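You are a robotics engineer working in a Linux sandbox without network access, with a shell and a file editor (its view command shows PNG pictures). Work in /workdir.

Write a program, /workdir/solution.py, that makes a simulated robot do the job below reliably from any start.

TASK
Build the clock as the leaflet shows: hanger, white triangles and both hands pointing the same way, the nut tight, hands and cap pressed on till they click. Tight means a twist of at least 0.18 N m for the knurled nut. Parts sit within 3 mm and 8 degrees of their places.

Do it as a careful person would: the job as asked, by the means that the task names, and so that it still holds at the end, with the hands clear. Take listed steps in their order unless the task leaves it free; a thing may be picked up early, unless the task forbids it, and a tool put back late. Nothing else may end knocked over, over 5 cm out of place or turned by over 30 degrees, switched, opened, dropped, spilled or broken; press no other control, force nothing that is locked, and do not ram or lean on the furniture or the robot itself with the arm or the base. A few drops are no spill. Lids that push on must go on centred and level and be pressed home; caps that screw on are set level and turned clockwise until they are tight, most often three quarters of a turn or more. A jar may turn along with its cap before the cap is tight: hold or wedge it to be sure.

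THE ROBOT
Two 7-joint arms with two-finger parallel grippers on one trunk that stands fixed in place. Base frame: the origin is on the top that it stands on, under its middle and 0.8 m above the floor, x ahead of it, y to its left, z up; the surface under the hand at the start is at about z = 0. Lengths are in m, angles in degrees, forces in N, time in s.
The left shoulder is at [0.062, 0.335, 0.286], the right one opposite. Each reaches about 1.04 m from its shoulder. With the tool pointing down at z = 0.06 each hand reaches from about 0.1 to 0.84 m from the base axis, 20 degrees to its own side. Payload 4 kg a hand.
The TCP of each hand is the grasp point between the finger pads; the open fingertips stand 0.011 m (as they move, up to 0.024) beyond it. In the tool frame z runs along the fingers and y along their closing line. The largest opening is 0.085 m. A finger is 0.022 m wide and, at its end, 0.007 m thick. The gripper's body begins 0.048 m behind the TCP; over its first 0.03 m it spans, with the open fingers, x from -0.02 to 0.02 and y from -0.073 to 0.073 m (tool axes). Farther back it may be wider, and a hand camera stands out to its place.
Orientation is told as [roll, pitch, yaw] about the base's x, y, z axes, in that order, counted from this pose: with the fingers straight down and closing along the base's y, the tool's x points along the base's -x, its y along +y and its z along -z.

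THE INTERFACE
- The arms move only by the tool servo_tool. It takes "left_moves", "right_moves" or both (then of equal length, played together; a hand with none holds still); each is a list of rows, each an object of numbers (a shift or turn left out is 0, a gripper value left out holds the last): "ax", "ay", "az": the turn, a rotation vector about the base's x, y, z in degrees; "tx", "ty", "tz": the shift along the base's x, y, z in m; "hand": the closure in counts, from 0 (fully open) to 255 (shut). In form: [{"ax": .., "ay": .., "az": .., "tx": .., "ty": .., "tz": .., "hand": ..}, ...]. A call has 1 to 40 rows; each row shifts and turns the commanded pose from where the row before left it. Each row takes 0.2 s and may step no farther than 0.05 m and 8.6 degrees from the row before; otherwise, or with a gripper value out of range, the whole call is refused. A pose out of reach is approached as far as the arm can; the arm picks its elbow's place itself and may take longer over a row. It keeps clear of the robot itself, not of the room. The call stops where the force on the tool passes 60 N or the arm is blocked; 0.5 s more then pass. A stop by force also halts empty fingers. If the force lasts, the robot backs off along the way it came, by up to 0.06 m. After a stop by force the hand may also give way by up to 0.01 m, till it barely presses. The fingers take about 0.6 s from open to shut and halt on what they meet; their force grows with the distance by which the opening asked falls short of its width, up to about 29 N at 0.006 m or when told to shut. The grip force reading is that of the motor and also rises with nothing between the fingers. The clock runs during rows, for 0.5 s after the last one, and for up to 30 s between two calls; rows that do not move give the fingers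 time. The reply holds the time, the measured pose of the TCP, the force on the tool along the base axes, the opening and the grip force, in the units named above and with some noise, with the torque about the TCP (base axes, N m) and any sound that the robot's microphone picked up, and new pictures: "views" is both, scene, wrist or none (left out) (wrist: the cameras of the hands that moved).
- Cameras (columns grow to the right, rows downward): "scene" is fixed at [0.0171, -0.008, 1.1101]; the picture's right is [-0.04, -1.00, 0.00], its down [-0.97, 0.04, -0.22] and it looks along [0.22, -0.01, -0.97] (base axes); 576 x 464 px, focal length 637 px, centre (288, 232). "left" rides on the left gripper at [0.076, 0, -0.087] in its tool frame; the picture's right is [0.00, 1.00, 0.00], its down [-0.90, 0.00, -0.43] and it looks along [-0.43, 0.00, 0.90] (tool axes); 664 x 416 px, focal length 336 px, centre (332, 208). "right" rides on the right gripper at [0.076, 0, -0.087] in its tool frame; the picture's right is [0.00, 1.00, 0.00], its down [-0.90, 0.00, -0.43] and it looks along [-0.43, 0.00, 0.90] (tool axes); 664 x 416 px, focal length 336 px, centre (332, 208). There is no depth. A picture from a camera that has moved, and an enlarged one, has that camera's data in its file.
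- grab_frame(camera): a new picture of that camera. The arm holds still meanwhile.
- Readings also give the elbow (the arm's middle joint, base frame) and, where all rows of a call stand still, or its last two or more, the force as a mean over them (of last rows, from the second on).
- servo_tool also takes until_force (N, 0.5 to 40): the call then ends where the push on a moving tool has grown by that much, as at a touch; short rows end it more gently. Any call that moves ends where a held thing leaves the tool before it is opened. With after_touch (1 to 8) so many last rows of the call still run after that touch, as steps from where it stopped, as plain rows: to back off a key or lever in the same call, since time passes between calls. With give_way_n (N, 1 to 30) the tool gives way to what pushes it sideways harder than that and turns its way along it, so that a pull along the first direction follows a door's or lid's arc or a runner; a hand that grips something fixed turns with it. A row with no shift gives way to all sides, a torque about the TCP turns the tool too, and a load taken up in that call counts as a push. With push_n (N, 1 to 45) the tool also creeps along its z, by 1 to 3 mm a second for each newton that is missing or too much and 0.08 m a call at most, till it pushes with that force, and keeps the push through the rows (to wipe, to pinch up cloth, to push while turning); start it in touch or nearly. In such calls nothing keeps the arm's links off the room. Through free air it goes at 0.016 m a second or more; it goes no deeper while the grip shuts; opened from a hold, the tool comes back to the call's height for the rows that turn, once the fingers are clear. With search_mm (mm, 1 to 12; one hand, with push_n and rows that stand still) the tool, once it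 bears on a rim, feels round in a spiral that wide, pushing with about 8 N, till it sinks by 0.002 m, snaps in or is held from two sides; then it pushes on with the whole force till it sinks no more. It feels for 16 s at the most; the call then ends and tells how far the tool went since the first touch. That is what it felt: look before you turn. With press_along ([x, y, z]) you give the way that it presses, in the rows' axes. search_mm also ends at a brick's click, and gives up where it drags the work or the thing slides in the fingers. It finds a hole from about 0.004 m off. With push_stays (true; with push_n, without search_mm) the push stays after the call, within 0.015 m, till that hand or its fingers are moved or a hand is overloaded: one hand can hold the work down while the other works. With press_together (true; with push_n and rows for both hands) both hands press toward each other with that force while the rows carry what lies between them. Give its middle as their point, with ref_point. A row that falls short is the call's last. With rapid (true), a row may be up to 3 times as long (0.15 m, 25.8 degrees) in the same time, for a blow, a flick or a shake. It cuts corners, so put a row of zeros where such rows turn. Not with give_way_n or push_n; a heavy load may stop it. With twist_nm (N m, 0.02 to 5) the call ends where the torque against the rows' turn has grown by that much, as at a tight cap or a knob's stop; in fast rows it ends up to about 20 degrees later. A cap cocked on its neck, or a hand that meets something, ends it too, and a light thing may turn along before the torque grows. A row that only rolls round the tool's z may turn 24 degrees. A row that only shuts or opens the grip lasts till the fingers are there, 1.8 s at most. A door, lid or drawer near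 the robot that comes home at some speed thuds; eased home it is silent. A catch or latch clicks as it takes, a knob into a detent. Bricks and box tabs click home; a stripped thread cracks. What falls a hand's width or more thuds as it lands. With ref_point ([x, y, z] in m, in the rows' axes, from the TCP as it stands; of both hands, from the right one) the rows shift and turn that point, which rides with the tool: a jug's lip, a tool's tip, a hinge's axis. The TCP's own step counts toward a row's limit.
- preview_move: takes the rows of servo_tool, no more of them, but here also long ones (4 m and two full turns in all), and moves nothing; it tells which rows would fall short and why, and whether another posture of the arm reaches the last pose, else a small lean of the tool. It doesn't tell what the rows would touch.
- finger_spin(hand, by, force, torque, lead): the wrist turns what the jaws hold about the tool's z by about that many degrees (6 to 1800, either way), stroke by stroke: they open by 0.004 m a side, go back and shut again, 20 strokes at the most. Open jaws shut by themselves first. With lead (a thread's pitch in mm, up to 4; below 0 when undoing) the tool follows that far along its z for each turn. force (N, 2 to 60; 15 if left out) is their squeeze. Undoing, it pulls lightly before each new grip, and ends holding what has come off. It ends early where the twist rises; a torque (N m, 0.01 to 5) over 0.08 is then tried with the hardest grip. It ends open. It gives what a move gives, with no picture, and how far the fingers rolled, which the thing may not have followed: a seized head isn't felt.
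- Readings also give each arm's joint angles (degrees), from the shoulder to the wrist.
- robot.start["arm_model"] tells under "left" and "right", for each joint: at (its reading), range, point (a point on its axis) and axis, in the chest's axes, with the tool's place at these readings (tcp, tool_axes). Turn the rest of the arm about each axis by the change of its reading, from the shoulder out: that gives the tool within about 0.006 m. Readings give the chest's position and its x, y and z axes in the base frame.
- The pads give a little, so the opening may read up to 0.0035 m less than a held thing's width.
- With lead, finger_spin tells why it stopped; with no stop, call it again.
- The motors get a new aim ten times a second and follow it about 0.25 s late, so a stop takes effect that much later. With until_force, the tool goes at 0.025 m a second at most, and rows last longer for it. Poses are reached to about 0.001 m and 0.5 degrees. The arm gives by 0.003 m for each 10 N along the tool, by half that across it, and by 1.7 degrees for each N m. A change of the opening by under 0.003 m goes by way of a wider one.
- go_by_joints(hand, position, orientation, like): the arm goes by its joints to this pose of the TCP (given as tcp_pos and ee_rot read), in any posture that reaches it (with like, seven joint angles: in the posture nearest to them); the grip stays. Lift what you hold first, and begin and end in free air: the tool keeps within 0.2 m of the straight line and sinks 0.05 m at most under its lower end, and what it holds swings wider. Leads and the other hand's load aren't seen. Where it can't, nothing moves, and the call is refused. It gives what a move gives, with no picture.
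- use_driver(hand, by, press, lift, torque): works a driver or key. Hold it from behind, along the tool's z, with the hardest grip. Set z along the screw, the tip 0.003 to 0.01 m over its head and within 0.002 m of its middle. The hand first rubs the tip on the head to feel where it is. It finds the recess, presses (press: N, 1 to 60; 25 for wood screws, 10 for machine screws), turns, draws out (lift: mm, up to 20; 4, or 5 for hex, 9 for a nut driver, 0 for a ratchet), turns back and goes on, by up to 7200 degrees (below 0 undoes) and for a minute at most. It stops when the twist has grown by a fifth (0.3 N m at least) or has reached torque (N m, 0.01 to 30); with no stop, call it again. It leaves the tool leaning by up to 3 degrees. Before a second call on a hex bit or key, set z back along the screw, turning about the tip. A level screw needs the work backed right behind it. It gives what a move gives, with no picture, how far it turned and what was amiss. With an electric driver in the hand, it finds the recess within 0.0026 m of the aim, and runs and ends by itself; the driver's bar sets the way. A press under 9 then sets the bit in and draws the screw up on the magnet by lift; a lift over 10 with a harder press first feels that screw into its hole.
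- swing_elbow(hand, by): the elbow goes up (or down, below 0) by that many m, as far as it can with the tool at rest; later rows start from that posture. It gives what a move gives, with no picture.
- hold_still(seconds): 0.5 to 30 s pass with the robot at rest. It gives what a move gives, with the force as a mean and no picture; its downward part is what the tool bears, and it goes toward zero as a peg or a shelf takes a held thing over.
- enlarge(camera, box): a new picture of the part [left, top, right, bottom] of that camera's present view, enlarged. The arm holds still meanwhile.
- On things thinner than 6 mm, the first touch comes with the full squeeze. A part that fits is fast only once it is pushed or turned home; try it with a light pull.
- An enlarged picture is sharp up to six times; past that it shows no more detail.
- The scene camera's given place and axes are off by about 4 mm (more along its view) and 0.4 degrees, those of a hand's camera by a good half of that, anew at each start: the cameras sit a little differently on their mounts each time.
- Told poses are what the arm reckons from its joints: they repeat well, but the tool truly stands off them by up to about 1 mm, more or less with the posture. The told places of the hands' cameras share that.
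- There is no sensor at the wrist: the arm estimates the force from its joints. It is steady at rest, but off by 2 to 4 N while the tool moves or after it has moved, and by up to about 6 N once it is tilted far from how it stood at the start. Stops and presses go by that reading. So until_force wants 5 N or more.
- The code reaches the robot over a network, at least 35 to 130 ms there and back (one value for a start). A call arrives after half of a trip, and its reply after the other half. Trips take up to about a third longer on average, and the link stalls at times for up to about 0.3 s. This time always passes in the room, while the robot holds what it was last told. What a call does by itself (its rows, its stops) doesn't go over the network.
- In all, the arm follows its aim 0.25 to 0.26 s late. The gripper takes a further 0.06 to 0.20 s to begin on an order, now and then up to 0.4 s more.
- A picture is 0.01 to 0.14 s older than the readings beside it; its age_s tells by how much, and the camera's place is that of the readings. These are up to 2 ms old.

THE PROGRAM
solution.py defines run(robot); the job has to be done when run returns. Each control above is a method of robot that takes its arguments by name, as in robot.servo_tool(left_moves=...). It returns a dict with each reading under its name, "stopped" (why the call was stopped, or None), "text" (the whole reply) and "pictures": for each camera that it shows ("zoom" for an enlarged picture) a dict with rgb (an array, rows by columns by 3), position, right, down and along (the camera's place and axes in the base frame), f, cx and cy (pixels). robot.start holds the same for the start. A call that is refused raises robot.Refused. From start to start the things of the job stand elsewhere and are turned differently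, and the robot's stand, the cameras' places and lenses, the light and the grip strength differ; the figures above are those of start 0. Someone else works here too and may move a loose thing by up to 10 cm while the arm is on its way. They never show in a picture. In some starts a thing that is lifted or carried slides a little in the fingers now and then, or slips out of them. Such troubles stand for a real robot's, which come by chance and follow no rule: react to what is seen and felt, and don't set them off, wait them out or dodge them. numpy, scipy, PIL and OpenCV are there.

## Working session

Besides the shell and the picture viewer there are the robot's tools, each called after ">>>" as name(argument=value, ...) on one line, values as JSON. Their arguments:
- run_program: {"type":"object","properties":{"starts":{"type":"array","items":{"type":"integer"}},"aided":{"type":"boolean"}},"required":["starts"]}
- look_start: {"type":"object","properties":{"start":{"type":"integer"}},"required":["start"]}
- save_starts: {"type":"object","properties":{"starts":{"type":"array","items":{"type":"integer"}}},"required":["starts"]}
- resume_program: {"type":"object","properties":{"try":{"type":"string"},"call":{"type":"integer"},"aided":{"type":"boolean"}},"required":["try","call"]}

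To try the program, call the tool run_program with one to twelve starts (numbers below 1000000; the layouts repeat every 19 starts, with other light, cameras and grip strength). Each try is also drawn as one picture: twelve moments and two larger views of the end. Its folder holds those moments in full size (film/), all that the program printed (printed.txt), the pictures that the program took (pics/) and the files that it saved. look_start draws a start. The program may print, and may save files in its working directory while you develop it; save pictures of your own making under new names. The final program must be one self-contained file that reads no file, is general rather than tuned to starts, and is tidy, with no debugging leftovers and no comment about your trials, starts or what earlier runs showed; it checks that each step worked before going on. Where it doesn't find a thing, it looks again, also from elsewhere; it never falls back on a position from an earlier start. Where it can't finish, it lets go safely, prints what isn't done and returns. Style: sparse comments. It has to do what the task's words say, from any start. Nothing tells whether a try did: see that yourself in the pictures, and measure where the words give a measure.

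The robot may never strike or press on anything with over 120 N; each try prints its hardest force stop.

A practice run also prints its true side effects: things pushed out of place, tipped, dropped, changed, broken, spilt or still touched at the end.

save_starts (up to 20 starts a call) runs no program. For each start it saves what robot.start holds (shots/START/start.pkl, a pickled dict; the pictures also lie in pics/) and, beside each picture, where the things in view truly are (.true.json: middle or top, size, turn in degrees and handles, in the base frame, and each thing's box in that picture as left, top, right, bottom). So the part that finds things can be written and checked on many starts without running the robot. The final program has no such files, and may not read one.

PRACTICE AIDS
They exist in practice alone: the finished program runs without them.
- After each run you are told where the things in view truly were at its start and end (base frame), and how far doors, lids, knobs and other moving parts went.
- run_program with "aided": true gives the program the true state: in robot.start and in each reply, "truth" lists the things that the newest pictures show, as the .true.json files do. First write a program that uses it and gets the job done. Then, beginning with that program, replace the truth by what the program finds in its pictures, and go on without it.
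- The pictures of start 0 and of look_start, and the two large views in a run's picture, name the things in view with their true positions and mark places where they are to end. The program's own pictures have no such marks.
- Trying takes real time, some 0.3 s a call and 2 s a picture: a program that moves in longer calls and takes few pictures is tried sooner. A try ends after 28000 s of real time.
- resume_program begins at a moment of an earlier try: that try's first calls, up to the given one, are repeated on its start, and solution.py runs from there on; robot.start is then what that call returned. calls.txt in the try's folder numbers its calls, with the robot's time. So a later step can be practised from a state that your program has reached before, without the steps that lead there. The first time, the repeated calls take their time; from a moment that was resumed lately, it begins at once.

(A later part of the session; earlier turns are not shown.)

```bash
cd /workdir && ls && wc -l src/* && cat build.sh
```

```text
__pycache__
build.sh
core.py
dat.py
dev.py
devtail.py
dv.py
ed.py
hook.py
hs.pkl
hs.py
known.pkl
lay.py
lg.sh
mkset.py
mont.py
mounts.pkl
pics
runs
shots
solution.py
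src
st.py
start0
t_id.py
tl.py
tr.py
truth.py
v
vt.py
    87 src/a_base.py
   308 src/b_fit.py
   144 src/b_kit.py
   255 src/c_arm.py
   290 src/d_bench.py
   352 src/e_hands.py
   578 src/f_job.py
  2014 total
#!/bin/bash
# build.sh dev [LAST] | final     (dev appends hook.py)
cd /workdir; cat src/*.py > core.py; echo "def DEBUG(*a): pass" >> core.py
if [ "$1" = final ]; then cat src/*.py | grep -v '#dbg$' > solution.py
else (cat src/*.py devtail.py; echo "LAST = ${2:-99}"; cat hook.py) > solution.py; fi
python -c "import ast;ast.parse(open('solution.py').read())"; wc -l solution.py
```

```bash
cd /workdir && cat src/a_base.py src/b_fit.py
```

```text
"""Builds the poured-paint clock of the leaflet with two arms and their hand cameras."""
import copy
import math
import re
from collections import namedtuple
from contextlib import suppress
from dataclasses import dataclass, field
from functools import cache, cached_property

import cv2
import numpy as np
from scipy import ndimage
from scipy.optimize import least_squares
from scipy.spatial.transform import Rotation

X, Y, Z = np.eye(3)
DOWN = np.diag([-1.0, 1.0, -1.0])


class Failed(Exception):
    """A step could not be done."""


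# ---------------------------------------------------------------- geometry

def vec(*values):
    return np.array(values, float)


def norm(v):
    return float(np.linalg.norm(v))


def unit(v):
    return v / max(norm(v), 1e-12)


def wrap(degrees):
    return (degrees + 180) % 360 - 180


def turn(axis, degrees=1.0):
    return cv2.Rodrigues(np.asarray(axis, float) * math.radians(degrees))[0]


def turn_between(R0, R1):
    return Rotation.from_matrix(R1 @ R0.T).as_rotvec(degrees=True)


def heading(v):
    return math.degrees(math.atan2(v[1], v[0]))


def angle(u, v):
    return math.degrees(math.atan2(norm(np.cross(u, v)), u @ v))


def align(u, v):
    """The shortest turn that takes direction u to direction v."""
    axis = np.cross(u, v)
    return turn(unit(axis) if norm(axis) > 1e-9 else X, angle(u, v))


def tool(yaw, lean=0.0):
    """Fingers down. A positive lean tips the tool about its closing line so that its camera rises."""
    return turn(Z, yaw) @ turn(Y, lean) @ DOWN


def angles_of(R):
    return Rotation.from_matrix(R @ DOWN).as_euler('xyz', degrees=True).tolist()


def at_height(p, z):
    return vec(p[0], p[1], z)


def tip_length(gap):
    """How far the fingertips stand beyond the TCP."""
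    return float(np.interp(gap, [0, .015, .022, .035, .045, .065, .085],
                           [.0235, .0239, .0237, .0227, .0213, .0172, .0105]))


def counts(gap):
    return round(float(np.interp(gap, [0, .0045, .0154, .0221, .032, .0451, .0653, .0851],
                                 [255, 240, 210, 190, 160, 120, 60, 0])))



# ---------------------------------------------------------------- shapes, and finding them in pictures

@dataclass
class Pose:
    p: np.ndarray
    R: np.ndarray = field(default_factory=lambda: np.eye(3))

    axis = property(lambda self: self.R[:, 2])
    tilt = property(lambda self: angle(self.axis, Z))
    yaw = property(lambda self: heading(self.R[:, 0]))

    def __call__(self, points):
        return points @ self.R.T + self.p

    def __matmul__(self, other):
        return Pose(self(other.p), self.R @ other.R)

    def local(self, points):
        return (points - self.p) @ self.R

    def inverse(self):
        return Pose(-self.p @ self.R, self.R.T)

    def upright(self):
        return Pose(self.p, align(self.axis, Z) @ self.R)


def oval(a, b, centre=(0, 0), n=28):
    t = np.linspace(0, 2 * np.pi, n, endpoint=False)
    return np.c_[a * np.cos(t), b * np.sin(t)] + centre


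def outline(corners, z, facing=None, step=1.5):
    """Edge samples along a counter-clockwise polygon (mm), as rows of place, span and two face normals."""
    corners = np.c_[corners, np.full(len(corners), z)]
    rows = []
    for a, b in zip(corners, np.roll(corners, -1, 0)):
        n = max(1, round(norm(b - a) / step))
        side = np.cross(unit(b - a), Z)
        faces = (Z, Z) if facing is None else (facing * Z, side)
        rows += [np.r_[(a + (b - a) * (i + .5) / n) / 1000, (b - a) / n / 1000, *faces] for i in range(n)]
    return np.array(rows)


def plate(corners, bottom, top, step=1.5):
    return np.r_[outline(corners, top, 1, step), outline(corners, bottom, -1, step)]


class Shape:
    """A turned body, given as (radius, height) in mm from the bottom up, with a bore and flat outlines."""

    def __init__(self, profile=(), bore=0.0, outlines=(), rims=None):
        self.profile, self.bore = np.array(profile, float).reshape(-1, 2) / 1000, bore / 1000
        self.lines = np.concatenate([np.zeros((0, 12)), *outlines])
        rims = list(profile if rims is None else rims)
        rims += [(bore, profile[0][1]), (bore, profile[-1][1])] if bore else []
        self.rims = np.concatenate([np.zeros((0, 12))] + [
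            outline(oval(r, r, n=max(14, round(4 * r))) / math.cos(math.pi / max(14, round(4 * r))), z, step=9)
            for r, z in rims if r > 0])

    def body(self):
        alone = copy.copy(self)
        alone.lines = self.lines[:0]
        return alone

    def edges(self, eye):
        """Places and spans of the edges that an eye at this place, in the shape's own axes, can see."""
        to_eye = eye - self.lines[:, :3]
        facing = np.maximum(np.sum(to_eye * self.lines[:, 6:9], 1), np.sum(to_eye * self.lines[:, 9:], 1)) > 0
        rows = [self.lines[facing, :6], self.rims[:, :6]]
        if not len(self.profile):
            return rows[0][:, :3], rows[0][:, 3:]
        far = max(norm(eye[:2]), 1e-6)
        for (r0, z0), (r1, z1) in zip(self.profile, self.profile[1:]):
            cosine = (r0 + (eye[2] - z0) * (r1 - r0) / max(z1 - z0, 1e-9)) / far
            if z1 > z0 and abs(cosine) < 1:
                n = max(1, round((z1 - z0) / .0015))
                for a in math.atan2(eye[1], eye[0]) + vec(1, -1) * math.acos(cosine):
                    low, high = (vec(r * math.cos(a), r * math.sin(a), z) for r, z in ((r0, z0), (r1, z1)))
                    span = (high - low) / n
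                    rows.append(np.c_[low + np.outer(np.arange(n) + .5, span), np.tile(span, (n, 1))])
        rows = np.concatenate(rows)
        ways = eye - rows[:, :3]
        ways /= np.linalg.norm(ways, axis=1, keepdims=True)
        steps = rows[:, None, :3] + ways[:, None] * MARCH[:, None]
        r, (radii, heights) = np.hypot(steps[..., 0], steps[..., 1]), self.profile.T
        outer = np.minimum(np.interp(steps[..., 2] - 6e-5, heights, radii, 0, 0),
                           np.interp(steps[..., 2] + 6e-5, heights, radii, 0, 0))
        seen = ~((r < outer - 6e-5) & (r > self.bore + 6e-5)).any(1)
        return rows[seen, :3], rows[seen, 3:]


MARCH = np.geomspace(.0003, .05, 26)


class View:
    """A picture and its camera; mount is how the camera sits off its told place, in its own axes."""

    def __init__(self, picture, mount, ground=None):
        self.rgb, self.ground = picture['rgb'], ground
        self.f, self.centre = picture['f'], vec(picture['cx'], picture['cy']) - .5
        self.told = Pose(np.array(picture['position']), np.array([picture[k] for k in ('right', 'down', 'along')]).T)
        self.hidden = np.zeros(self.rgb.shape[:2], np.uint8)
        self.set_mount(mount)

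    def set_mount(self, mount):
        self.camera = self.told @ Pose(mount[:3], turn(mount[3:]))

    def project(self, points):
        local = self.camera.local(points)
        return self.centre + self.f * local[..., :2] / np.maximum(local[..., 2:], 1e-3)

    def on_level(self, pixels, z):
        flat = (pixels - self.centre) / self.f
        rays = np.concatenate([flat, np.ones_like(flat[..., :1])], -1) @ self.camera.R.T
        return self.camera.p + rays * (z - self.camera.p[2]) / np.minimum(rays[..., 2:], -.05)

    def scale(self, p):
        """Pixels to the metre at a place."""
        return self.f / max(self.camera.local(p)[2], .01)

    def shows(self, pixels, margin=3):
        h, w = self.hidden.shape
        u, v = np.clip(pixels, 0, (w - 1, h - 1)).astype(int).T
        return (u >= margin) & (u < w - margin) & (v >= margin) & (v < h - margin) & (self.hidden[v, u] == 0)

    def hull(self, points):
        return cv2.convexHull(np.clip(self.project(points), -9999, 9999).astype(np.int32))

    def hide(self, points):
        cv2.fillConvexPoly(self.hidden, self.hull(points), 1)

    @cached_property
    def tones(self):
        """Colours on a scale where an edge in shadow counts nearly as much as one in light."""
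        return cv2.GaussianBlur(np.log(self.rgb.astype(np.float32) + 40), (0, 0), 1.0)

    @cached_property
    def tint(self):
        """How much redder and bluer than green each pixel is."""
        logs = np.log(cv2.GaussianBlur(self.rgb.astype(np.float32), (0, 0), .8) + 12)
        return logs[..., ::2] - logs[..., 1:2]

    @cached_property
    def table_tint(self):
        some = self.tint[:260:4, ::4].reshape(-1, 2)
        warmth = some[:, 0] - some[:, 1]
        return np.median(some[warmth > np.percentile(warmth, 70) - .15], 0)

    @cached_property
    def colours(self):
        red, blue = np.moveaxis(self.tint - (self.table_tint if self.ground is None else self.ground), -1, 0)
        light = self.rgb[..., 1] / np.median(self.rgb[:260:4, ::4, 1])
        grey = (blue - red > .22) & (blue < .5) & (red < .02) & (red > -.3)
        return {'white': grey & (light > 1.05), 'grey': grey & (light > .5),
                'gold': (blue < -.16) & (red < .22) & (red > -.2) & (red + .35 * blue < 0),
                'orange': (red > .17) & (blue < .02) & (red - blue > .28),
                'red': (red > .4) & (blue > -.1) & (blue < .35), 'dark': grey,
                'table': (np.abs(red) < .11) & (np.abs(blue + .02) < .14) & (light > .3)}

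    def sample(self, image, pixels):
        pixels = pixels.astype(np.float32)
        return cv2.remap(image, pixels[..., 0], pixels[..., 1], cv2.INTER_LINEAR, borderMode=cv2.BORDER_REPLICATE)

    def trace(self, shape, pose):
        """The shape's edges in this picture: its points, their pixels, directions and lengths in mm."""
        points, spans = shape.edges(pose.local(self.camera.p))
        pixels = self.project(pose(points))
        ways = self.project(pose(points + spans)) - pixels
        lengths = np.maximum(np.linalg.norm(ways, axis=1), 1e-6)
        return points, pixels, ways / lengths[:, None], 1000 * lengths / self.scale(pose.p)

    def match(self, shape, pose, reach):
        """For each edge point the likeliest edge of the picture within reach pixels."""
        points, pixels, ways, lengths = self.trace(shape, pose)
        keep = self.shows(pixels)
        if keep.sum() < 8:
            return None
        points, pixels, ways, lengths = points[keep], pixels[keep], ways[keep], lengths[keep]
        normals = ways[:, ::-1] * (1, -1)
        offsets = np.arange(-math.ceil(reach) - 2, math.ceil(reach) + 3)
        across = pixels[:, None] + normals[:, None] * offsets[:, None]
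        strips = [self.sample(self.tones, across + ways[:, None] * k) for k in (-2, 0, 2)]
        mean = sum(strips) / 3
        slope = np.linalg.norm(mean[:, 2:] - mean[:, :-2], axis=2) / 2
        sideways = np.linalg.norm(strips[2] - strips[0], axis=2)[:, 1:-1] / 4
        before, here, after = slope[:, :-2], slope[:, 1:-1], slope[:, 2:]
        clear = np.maximum(here - 1.5 * sideways[:, 1:-1], 0) * (here >= np.maximum(before, after))
        at = offsets[2:-2] + np.clip((before - after) / np.minimum(2 * (before + after - 2 * here), -1e-9), -.5, .5)
        best = np.arange(len(points)), np.argmax(np.sqrt(clear) * np.exp(-(at / reach) ** 2), 1)
        strength = clear[best] ** 2 / (clear[best] ** 2 + FAINT_EDGE ** 2)
        return Match(points, normals, pixels + normals * at[best][:, None], at[best], strength, lengths)

    def directions(self, shrink):
        """A shrunken picture of edge strength times (cos, sin) of twice the edge's angle."""
        small = cv2.resize(self.tones, None, fx=shrink, fy=shrink, interpolation=cv2.INTER_AREA)
        gx, gy = (cv2.Sobel(small, -1, dx, 1 - dx) / 8 for dx in (1, 0))
        doubled = np.dstack([(gx * gx - gy * gy).sum(2), (2 * gx * gy).sum(2)])
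        doubled /= (gx * gx + gy * gy).sum(2)[..., None] + (2 * FAINT_EDGE) ** 2
        doubled[cv2.resize(self.hidden, small.shape[1::-1], interpolation=cv2.INTER_NEAREST) > 0] = 0
        return cv2.GaussianBlur(doubled, (0, 0), .8)


FAINT_EDGE = .008
Match = namedtuple('Match', 'points normals targets offsets strength lengths')


@dataclass
class Fit:
    pose: Pose
    support: float = 0.0
    gain: float = -1e3


def sweep(view, shape, poses, radius, grain=.0005, within=None):
    """Slides each pose over the picture, by up to radius; returns (score, pose) at the best shift of each."""
    shrink = min(1.0, 1 / (grain * view.scale(poses[0].p)))
    field_ = view.directions(shrink)
    if within is not None:
        near = cv2.resize(within.astype(np.float32), field_.shape[1::-1], interpolation=cv2.INTER_AREA)
        field_ *= .2 + .8 * cv2.dilate(near, np.ones((7, 7), np.uint8))[..., None]
    n = math.ceil(radius * view.scale(poses[0].p) * shrink)
    pad = n + 300
    field_ = cv2.copyMakeBorder(field_, pad, pad, pad, pad, cv2.BORDER_CONSTANT)
    found = []
    for pose in poses:
        _, pixels, ways, lengths = view.trace(shape, pose)
        cells = np.round((pixels + .5) * shrink - .5).astype(int) + pad
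        keep = np.all((cells >= n) & (cells < np.array(field_.shape[1::-1]) - n), 1)
        if not keep.any():
            continue
        cells, (wx, wy), lengths = cells[keep], ways[keep].T, lengths[keep]
        low, high = cells.min(0), cells.max(0) + 1
        stencil = np.zeros((*(high - low)[::-1], 2), np.float32)
        np.add.at(stencil, tuple((cells - low).T[::-1]), np.c_[wy * wy - wx * wx, -2 * wx * wy] * lengths[:, None])
        scores = cv2.matchTemplate(field_[low[1] - n:high[1] + n, low[0] - n:high[0] + n], stencil, cv2.TM_CCORR)
        _, score, _, at = cv2.minMaxLoc(scores)
        shift = (np.array(at) - n) / shrink
        moved = view.on_level(view.project(pose.p) + shift, pose.p[2]) if radius else pose.p
        found.append((score - .25 * lengths.sum(), Pose(moved, pose.R)))
    return sorted(found, key=lambda f: -f[0])


def refine(views, shape, pose, leeway, reaches=(1.5, 1.0, .6, .4, .25, .25), frame=np.eye(3)):
    """Pulls the shape onto the pictures' edges. leeway: how free it is along (mm) and about (degrees) frame's axes."""
    spread = np.maximum(leeway, 1e-4) * np.repeat([.001, math.pi / 180], 3)
    basis = np.kron(np.eye(2), frame) * spread
    total = np.zeros(6)
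    for reach in reaches:
        rows, errors, weights = [], [], []
        for view in views:
            pixels = max(2.0, reach * view.scale(pose.p) / 1000)
            m = view.match(shape, pose, pixels)
            if m is None:
                continue
            local = view.camera.local(pose(m.points))
            pull = np.c_[m.normals, -np.sum(m.normals * local[:, :2], 1) / local[:, 2]] * view.f / local[:, 2:]
            pull = pull @ view.camera.R.T
            rows.append(np.c_[pull, np.cross(pose(m.points) - pose.p, pull)] @ basis / pixels)
            errors.append(m.offsets / pixels)
            weights.append(m.strength * m.lengths)
        if not rows:
            return Fit(pose)
        J, e, w = map(np.concatenate, (rows, errors, weights))
        step = np.zeros(6)
        for _ in range(4):
            weighted = J.T * (w / (1 + (2.5 * (e - J @ step)) ** 2) ** 2)
            step = np.linalg.solve(weighted @ J + np.eye(6), weighted @ e - total)
        total += step
        move = basis @ step
        pose = Pose(pose.p + move[:3], turn(np.degrees(move[3:])) @ pose.R)
    return rate(views, shape, pose)


def rate(views, shape, pose):
    """support: the share of the shape's edges that the pictures bear out; gain: their length, less the rest."""
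    borne = length = 0.0
    for view in views:
        pixels = max(1.5, .00025 * view.scale(pose.p))
        m = view.match(shape, pose, pixels)
        if m is not None:
            borne += np.sum(m.strength * np.exp(-(m.offsets / pixels) ** 4) * m.lengths)
            length += m.lengths.sum()
    return Fit(pose, borne / length, borne - .4 * length) if length else Fit(pose)


def calibrate(views, shape, poses):
    """The camera's mount, and the upright shape's pose, that make the views agree. poses: its fit in each view."""
    matches = [view.match(shape, pose, 2.5) for view, pose in zip(views, poses)]
    start = Pose(at_height(np.mean([pose.p for pose in poses], 0), MOVEMENT_TOP), poses[0].upright().R)
    units = vec(.002, .002, .007, .2, .2, .2)

    def placed(x):
        return Pose(start.p + vec(x[6], x[7], 0) / 100, turn(Z, 5 * x[8]) @ start.R)

    def errors(x):
        found = [x]
        for view, m, sag in zip(views, matches, x[9:].reshape(-1, 3)):
            view.set_mount(x[:6] * units)
            across = np.sum((view.project(placed(x)(m.points) + sag * .0001) - m.targets) * m.normals, 1)
            found.append(across * m.strength * .5 / (1 + m.offsets ** 2))
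        return np.concatenate(found)

    x = least_squares(errors, np.zeros(9 + 3 * len(views)), method='lm').x
    errors(x)
    return x[:6] * units, placed(x)
```

```bash
cd /workdir && cat src/b_kit.py src/c_arm.py
```

```text
# ---------------------------------------------------------------- the kit

BOARD_TOP, BLOCK_TOP, MOVEMENT_TOP, FACE_BOTTOM, FACE_TOP = .009, .017, .053, .059, .065
BUSH_TOP, HOUR_SHAFT_TOP, SHAFT_TOP = .0773, .089, .103


@dataclass(eq=False)
class Kind:
    """A sort of part. Its origin is the bottom of its axis, and a blade or strap runs along its x."""
    name: str
    shape: Shape
    colours: tuple
    area: tuple  # of its patch of colour, mm2
    width: float
    height: float
    grip: tuple  # the heights between which the pads can take it
    tips: float  # the height that the fingertips go down to
    length: float = 0.0
    two_sided: bool = False
    squeeze: float = .007
    bore: Shape = None

    middle = property(lambda self: self.height / 2 * Z)
    size = property(lambda self: max(self.width / 2, self.height / 2, self.length))

    @cached_property
    def points(self):
        turned = [np.c_[oval(r, r, n=12), np.full(12, z)] for r, z in self.shape.profile]
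        flat = self.shape.lines[::4, :3]
        return np.concatenate([*turned, flat, flat * (1, 1, 0)])


def clock_hand(bore, root, knee, wide, tip):
    blade = plate([(0, -root), (knee, -wide), (tip, 0), (knee, wide), (0, root)], 0, 2)
    return Shape([(7.35, 0), (7.5, 9.5), (7.2, 10)], bore, [blade], rims=[(7.35, 0), (7.35, 10)])


HANGER = Kind('hanger', Shape(outlines=[outline([(-11.7, -11.8), (57.7, -11.8), (57.7, 11.8), (-11.7, 11.8)], 2),
                                        outline(oval(4.75, 4.75), 2), outline(oval(5.3, 5.3, (46, 0)), 2)]),
              ('grey',), (700, 2300), .024, .002, (0, .002), -.002, .058, True, bore=Shape([(11.7, 0), (11.7, 2)], 4.75, rims=[]))
RUBBER = Kind('rubber washer', Shape([(16.85, 0), (16.85, 4)], 4.6),
              ('red',), (350, 1400), .034, .004, (0, .004), -.0005, 0, True, .0045,
              Shape([(16.85, 0), (16.85, 4)], 4.6, rims=[]))
STEEL = Kind('steel washer', Shape([(10.7, 0), (10.7, 2)], rims=[(10.7, 2), (4.8, 2)]),
             ('grey',), (130, 600), .022, .002, (0, .002), -.003, 0, True, .004)
NUT = Kind('knurled nut', Shape([(12.55, 0), (12.7, 9)], 4.45),
           ('gold', 'white'), (60, 1000), .025, .009, (0, .009), .0015, two_sided=True)
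STUD = Kind('stud', Shape([(1.5, 0), (2.5, 2), (2.5, 6), (7, 6), (7, 14.6), (5.6, 16)]),
            ('grey', 'white'), (70, 420), .014, .016, (.006, .0146), .0075)
HOUR = Kind('hour hand', clock_hand(3.1, 2.05, 26.8, 5.9, 38),
            ('orange',), (70, 800), .015, .01, (0, .01), .003, .038)
MINUTE = Kind('minute hand', clock_hand(2, 2.8, 42, 4, 60),
              ('grey', 'white'), (110, 900), .015, .01, (0, .01), .003, .06)
CAP = Kind('cap', Shape([(6.5, 0), (6.5, 8), (5.2, 9.6), (3, 10.6), (0, 11)], rims=[(6.5, 0), (2, 0), (6.5, 5.1), (6.5, 8)]),
           ('gold',), (35, 330), .013, .011, (0, .008), .0015)
LOOSE = {NUT: 1, STUD: 4, HOUR: 1, MINUTE: 1, CAP: 1}

SHAFT = [(4, 0), (4, 24.3), (2.8, 24.3), (2.8, 34.9), (2.1, 36), (1.6, 36), (1.6, 48.9), (.9, 50)]
MOVEMENT = Shape(SHAFT, outlines=[outline([(11.2, y - 5.05), (25.2, y), (11.2, y + 5.05)], .2) for y in (-19.6, 19.6)])
STUD_HOLES = [vec(.058, 0, 0), vec(0, -.088, 0), vec(-.058, 0, 0), vec(0, .088, 0)]
HOLE = Shape(outlines=[outline(oval(2.8, 2.8, n=20), 6)])
FACE = Shape(outlines=[outline(oval(72, 105, n=96), 4, step=5), outline([(30, -8.2), (48.5, 0), (30, 8.2)], 6.2)]
             + [outline(oval(2.8, 2.8, hole[:2] * 1000, 12), 6) for hole in STUD_HOLES])


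def face_patch(hole):
    """The stud hole and the nearest stretch of the face's rim, with the hole as origin."""
    rim = outline(oval(72, 105, -1000 * hole[:2], 320), 4)
    return Shape(outlines=[rim[np.linalg.norm(rim[:, :2], axis=1) < .028], HOLE.lines, HOLE.lines])


def shaft_above(level, hub=False):
    """What still shows of the shaft when parts are stacked on it up to a height."""
    cut = (level - MOVEMENT_TOP) * 1000
    rest = [(r, z) for r, z in SHAFT if z > cut]
    return Shape([(rest[0][0], cut)] + rest, outlines=[outline(oval(7.35, 7.35), cut)] * hub, rims=rest)


def painted(view, kind):
    return np.any([view.colours[c] for c in kind.colours], 0)


def blobs(view, colours, area, extent, level, alone=0.0):
    """Places of the patches of a colour whose area (mm2) and extent (m) lie within bounds.
    alone: the share of a patch's surroundings that must be bare wood."""
    found = []
    for colour in colours:
        mask = (view.colours[colour] & (view.hidden == 0)).astype(np.uint8)
        mask = cv2.morphologyEx(mask, cv2.MORPH_OPEN, np.ones((2, 2), np.uint8))
        _, _, stats, centres = cv2.connectedComponentsWithStats(mask)
        for (_, _, w, h, count), centre in zip(stats[1:], centres[1:]):
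            p = view.on_level(centre, level)
            scale = view.scale(p)
            if area[0] < count * (1000 / scale) ** 2 < area[1] and extent[0] < max(w, h) / scale < extent[1]:
                ring = oval(.6 * w + .012 * scale, .6 * h + .012 * scale, centre)
                ring = ring[view.shows(ring)].astype(int)
                bare = view.colours['table'][ring[:, 1], ring[:, 0]].sum() / max(len(ring), 1)
                if bare >= alone:
                    found.append((-bare, len(found), p))
    return [p for *_, p in sorted(found)]


def leanings(kind):
    tilts = {0: 1, 22: 6, 45: 10, 68: 12, 90: 12}
    if not kind.two_sided:
        tilts.update({135: 8, 180: 1})
    return [turn(turn(Z, 360 * i / n) @ Y, tilt) for tilt, n in tilts.items() for i in range(n)]


FREE = (8, 8, 8, 20, 20, 10)


def identify(view, kind, middle, radius):
    """The best pose of a part whose middle, or hub, lies within radius of a place."""
    within, shape = painted(view, kind), kind.shape
    if kind is HANGER:
        flat = [Pose(middle, turn(Z, a)) for a in range(0, 360, 6)]
        sloping = [Pose(middle, turn(Z, a) @ turn(Y, b)) for a in range(0, 360, 10) for b in (-25, 25)]
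        starts = [pose for poses in (flat, sloping) for _, pose in sweep(view, shape, poses, radius, .001, within)[:3]]
    else:
        poses = [Pose(middle - R @ kind.middle, R) for R in leanings(kind)]
        starts = [pose for _, pose in sweep(view, shape.body(), poses[:1], radius, within=within)
                  + sweep(view, shape.body(), poses[1:], radius, within=within)[:5]]
        if kind.length:
            hubs = starts[:1] + [refine([view], shape.body(), pose, FREE).pose for pose in starts[1:4]]
            hubs += [hub @ Pose(kind.height * Z, turn(X, 180)) for hub in hubs]
            spun = [sweep(view, shape, [hub @ Pose(0 * Z, turn(Z, a)) for a in range(0, 360, 5)], .002, .0009, within)
                    for hub in hubs]
            starts = [pose for s in spun for _, pose in s[:1]]
    reaches = (2.5, 2, 1.5, 1, .6, .4, .25, .25) if kind.length else (1.2, .8, .6, .4, .25, .25)
    fits = [refine([view], shape, pose, FREE, reaches) for pose in starts]
    flat_bonus = .4 if kind is STEEL else .15
    best = max(fits, key=lambda fit: fit.gain + flat_bonus * abs(fit.gain) * (fit.pose.tilt < 10),
               default=Fit(Pose(middle)))
    return best if suits_colour(view, kind, best.pose) else Fit(best.pose)


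def suits_colour(view, kind, pose):
    r = .38 * kind.width
    pixels = view.project(pose(np.c_[oval(r, r), np.full(28, .7 * kind.height)]))
    pixels = pixels[view.shows(pixels)]
    return len(pixels) > 6 and view.sample(painted(view, kind).astype(np.float32), pixels[None]).mean() > .4

# ---------------------------------------------------------------- the arms

class Link:
    """The line to the robot; keeps the newest readings."""

    def __init__(self, robot):
        self.robot = robot
        self.readings = dict(robot.start)
        self.sounds = []

    def call(self, name, **arguments):
        reply = getattr(self.robot, name)(**arguments)
        if name != 'preview_move':
            self.readings.update(reply)
            self.sounds += re.findall(r'heard: ([^;\n]*)', reply['text'])
            if reply['stopped']: print('   stop', name, reply['stopped'][:110])  #dbg
        return reply

    def move_together(self, targets, step=.04, **options):
        """Straight lines for one or both arms; targets maps each arm to its place and orientation."""
        shifts = {arm: np.r_[p - arm.aim, turn_between(arm.aim_R, R)] for arm, (p, R) in targets.items()}
        for arm in targets:
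            arm.parked = False
        n = max(max(math.ceil(norm(s[:3]) / step), math.ceil(norm(s[3:]) / 8), 1) for s in shifts.values())
        for first in range(0, n, 39):
            count = min(39, n - first)
            still = [{}] if first + count == n and not options else []
            reply = self.call('servo_tool', **options, **{
                arm.name + '_moves': [row(s / n)] * count + still for arm, s in shifts.items()})
            if reply['stopped'] or 'out of reach' in reply['text']:
                if not reply['stopped']: print('   OOR', re.findall(r'.{0,70}out of reach.{0,200}', reply['text']), [a.q for a in targets])  #dbg
                for arm, s in shifts.items():
                    way = unit(s[:3])
                    on_line = "row's line" in (reply['stopped'] or '')
                    arm.aim = arm.aim + way * (way @ (arm.p - arm.aim)) if on_line else arm.p
                    arm.aim_R = arm.aim_R if on_line and norm(s[3:]) < .1 else arm.R
                return False, reply
        for arm, (p, R) in targets.items():
            arm.aim, arm.aim_R = np.array(p, float), R
        return True, reply


def row(shift):
    return dict(zip(('tx', 'ty', 'tz', 'ax', 'ay', 'az'), map(float, shift)))


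class Arm:
    def __init__(self, link, name):
        self.link, self.name = link, name
        self.side = 1 if name == 'left' else -1
        model = link.readings['arm_model'][name]
        chest = np.array(link.readings['chest position'])
        self.at, self.range = np.array(model['at']), np.array(model['range'])
        self.points = np.array(model['point']) + chest
        self.axes = np.array([unit(np.array(a)) for a in model['axis']])
        self.tcp, self.tool_axes = np.array(model['tcp']) + chest, np.array(model['tool_axes']).T
        _, self.upright, joints, axes = self.forward(np.zeros(7))
        self.signs = np.sign([a[1 if i % 2 else 2] for i, a in enumerate(axes)])
        self.shoulder = at_height(joints[0], joints[1][2])
        self.lengths = np.diff([*joints[1::2, 2], self.forward(np.zeros(7))[0][2]])
        self.mount, self.ground = np.zeros(6), None
        self.load, self.holding, self.least_gap = np.zeros((0, 3)), None, 0
        self.parked = False
        self.sync()
        self.lens = View(link.readings['pictures'][name], self.mount)
        self.brackets = [self.pose.inverse() @ self.lens.told]

    p = property(lambda self: np.array(self.reading('tcp_pos')))
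    q = property(lambda self: np.array(self.reading('joint angles')))
    gap = property(lambda self: self.reading('finger_gap'))
    force = property(lambda self: np.array(self.reading('ft_force')))
    R = property(lambda self: Rotation.from_euler('xyz', self.reading('ee_rot'), degrees=True).as_matrix() @ DOWN)
    pose = property(lambda self: Pose(self.p, self.R))

    @property
    def bracket(self):
        """The camera's told pose in the tool's axes. The first sample is taken before the arm has come to rest."""
        samples = self.brackets[1:] or self.brackets
        return Pose(np.mean([b.p for b in samples], 0), Rotation.from_matrix([b.R for b in samples]).mean().as_matrix())

    def reading(self, key):
        return self.link.readings[f'{self.name}_{key}']

    def sync(self):
        self.aim, self.aim_R = self.p, self.R

    def trim(self):
        """In free air: takes the aim to be near where the tool is, so that the next move makes up for the error."""
        self.aim = self.aim + .7 * (self.p - self.aim)

    def forward(self, q):
        R, t, joints, axes = np.eye(3), np.zeros(3), [], []
        for point, axis, change in zip(self.points, self.axes, q - self.at):
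            joints.append(R @ point + t)
            axes.append(R @ axis)
            step = turn(axis, change)
            R, t = R @ step, t + R @ (point - step @ point)
        return R @ self.tcp + t, R @ self.tool_axes, np.array(joints), np.array(axes)

    def postures(self, p, R, swivels=(0, 20, -20, 45, -45)):
        """Joint angles that reach a pose, as (strain, angles), the easiest first."""
        upper, fore, hand = self.lengths
        wrist = p - hand * R[:, 2] - self.shoulder
        n, far = unit(wrist), norm(wrist)
        if not .2 < far < .71:
            return []
        along = (upper ** 2 - fore ** 2 + far ** 2) / (2 * far)
        found = []
        for swivel in swivels:
            elbow = n * along + turn(n, swivel) @ unit(Z - n * n[2]) * math.sqrt(upper ** 2 - along ** 2)
            s = 1 if elbow[:2] @ wrist[:2] >= 0 else -1
            a = [heading(s * elbow), s * angle(Z, elbow)]
            F = turn(Z, a[0]) @ turn(Y, a[1])
            forearm = F.T @ (wrist - elbow)
            a += [heading(forearm), angle(Z, forearm)]
            M = (F @ turn(Z, a[2]) @ turn(Y, a[3])).T @ R @ self.upright.T
            s = 1 if M[0, 2] >= -.3 * abs(M[1, 2]) else -1
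            a += [heading(s * M[:, 2]), s * angle(Z, M[:, 2]), heading(s * M[2] * [-1, 1, 1])]
            q = self.signs * a
            room = np.minimum(q - self.range[:, 0], self.range[:, 1] - q)
            if room.min() > 3:
                strain = abs(swivel) / 40 + np.sum(np.maximum(0, 20 - room)) / 20 + max(0, 18 - abs(q[5])) / 12
                found.append((strain, q))
        return sorted(found, key=lambda f: f[0])

    def line(self, p, R=None, step=.04, **options):
        R = self.aim_R if R is None else R
        return self.link.move_together({self: (p, R)}, step, **options)[0]

    def shift(self, by, **options):
        return self.line(self.aim + by, **options)

    def follow(self, poses):
        """Runs through the poses without stopping."""
        rows, p, R = [], self.aim, self.aim_R
        for pose in poses:
            shift = np.r_[pose.p - p, turn_between(R, pose.R)]
            n = max(math.ceil(norm(shift[:3]) / .04), math.ceil(norm(shift[3:]) / 8), 1)
            rows += [row(shift / n)] * n
            p, R = pose.p, pose.R
        self.parked = False
        for first in range(0, len(rows), 40):
            reply = self.link.call('servo_tool', **{self.name + '_moves': rows[first:first + 40]})
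            if reply['stopped'] or 'out of reach' in reply['text']:
                print('   follow', re.findall(r'.{60}out of reach.{100}', reply['text']))  #dbg
                self.sync()
                return False
        self.aim, self.aim_R = p, R
        return True

    def can_go(self, p):
        reply = self.link.call('preview_move', **{self.name + '_moves': [row(p - self.aim)]})
        if 'fall short' in reply['text']: print('   short', reply['text'][:200])  #dbg
        return 'fall short' not in reply['text']

    def swing(self, p, R, q):
        try:
            reply = self.link.call('go_by_joints', hand=self.name, position=list(map(float, p)),
                                   orientation=angles_of(R), like=list(map(float, q)))
        except self.link.robot.Refused:
            print('   refused', sys.exc_info()[1])  #dbg
            return False
        self.parked = False
        if reply['stopped'] or norm(self.p - p) > .004:
            self.sync()
            return False
        self.aim, self.aim_R = np.array(p, float), R
        return True

    def set_gap(self, gap):
        self.link.call('servo_tool', **{self.name + '_moves': [{'hand': counts(gap)}]})

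    def touch_down(self, by, force=6, expected=math.inf, step=.002):
        """Moves on until something is met; True if it was. The force estimate wanders,
        so a touch short of the expected way counts only when it is felt twice at one place."""
        start, end, reached = self.aim, self.aim + by, -1
        for _ in range(4):
            if self.line(end, step=step, until_force=force):
                return False
            before, reached = reached, (self.p - start) @ unit(by)
            if reached > min(expected, norm(by) - .001) or reached < before + .0007:
                break
        return True

    def stir_down(self, depth, radius, force=6):
        """Sinks slowly while circling, so that a part resting on a rim finds its way in; False if it was held up."""
        turns = max(2, round(depth / .001))
        t = np.linspace(0, 1, min(6 * turns, 39) + 1)
        r = radius * np.minimum(1, np.minimum(t, 1 - t) * turns * 2)
        path = np.c_[r * np.cos(2 * np.pi * turns * t), r * np.sin(2 * np.pi * turns * t), -depth * t]
        rows = [row(shift) for shift in np.diff(path, axis=0)]
        stopped = self.link.call('servo_tool', until_force=force, **{self.name + '_moves': rows})['stopped']
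        self.aim = self.p if stopped else self.aim - depth * Z
        return not stopped

    def look(self, at=None, span=.06):
        """A picture from the hand's camera; given a place, enlarged to show about span metres round it."""
        if at is None:
            picture = self.link.call('grab_frame', camera=self.name)['pictures'][self.name]
        else:
            wide = self.lens
            wide.told = self.pose @ self.bracket
            wide.set_mount(self.mount)
            size = vec(*wide.hidden.shape[::-1])
            half = size / 2 / np.clip(size[1] / (span * wide.scale(at)), 1, 6)
            middle = np.clip(wide.project(at), half, size - half)
            box = [float(v) for v in (*(middle - half), *(middle + half))]
            picture = self.link.call('enlarge', camera=self.name, box=box)['pictures']['zoom']
        view = View(picture, self.mount, self.ground)
        settled = view.told @ self.bracket.inverse()
        self.link.readings[self.name + '_tcp_pos'] = settled.p
        self.link.readings[self.name + '_ee_rot'] = angles_of(settled.R)
        return view


def creep(targets, way=-Z, steps=(.006, .003, 0)):
    """Brings each arm to its pose in short steps along a way, taking out the error as it goes; False if held up."""
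    for back in steps:
        aims = {arm: (pose.p - way * back, pose.R) for arm, pose in targets.items()}
        if not next(iter(targets)).link.move_together(aims)[0] or any((arm.aim - arm.p) @ way > .0022 for arm in targets):
            print('   creep held', back, [(arm.aim - arm.p) * 1e3 for arm in targets], [arm.force for arm in targets])  #dbg
            return False
        for arm in targets:
            arm.trim()
    return True


def taper(x0, x1, inner, outer0, outer1, near, far, step):
    """Points on a box that widens in y from near to far, which count back from the fingertips."""
    ticks = [np.linspace(0, 1, math.ceil(size / step) + 1) for size in (x1 - x0, outer1 - inner, far - near)]
    grid = np.stack(np.meshgrid(*ticks), -1).reshape(-1, 3)
    u, v, w = grid[(grid % 1 == 0).any(1)].T
    return np.c_[x0 + u * (x1 - x0), inner + v * (outer0 + w * (outer1 - outer0) - inner), -near - w * (far - near)]


@cache
def finger_links(gap):
    g = gap / 2
    links = [taper(-.011, .011, g, g + .007, g + .007, 0, .019, .006),
             taper(-.0135, .0135, g, g + .007, g + .02, .019, .038, .009),
             taper(-.0135, .0135, g, g + .02, g + .032, .038, .048, .012),
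             taper(-.0135, .0135, g, g + .032, g + .036, .048, .064, .012),
             taper(-.0195, .0195, g + .002, g + .011, g + .014, .0405, .064, .008)]
    return [link * (1, side, 1) + tip_length(gap) * Z for link in links for side in (1, -1)]


@cache
def gripper(gap):
    """Points on the hand, its camera and its wrist in the tool's axes, and the room that each should have."""
    body = [taper(x0, x1, -y, y, y, near, far, far / 7) + tip_length(gap) * Z for x0, x1, y, near, far in (
        (-.0195, .0195, .066, .066, .1), (-.0375, .0375, .05, .1, .15), (.035, .095, .03, .095, .135),
        (-.042, .042, .042, .15, .33))]
    points = np.concatenate(finger_links(gap) + body)
    return points, np.interp(tip_length(gap) - points[:, 2], (0, .05, .2), (.0007, .002, .012))
```

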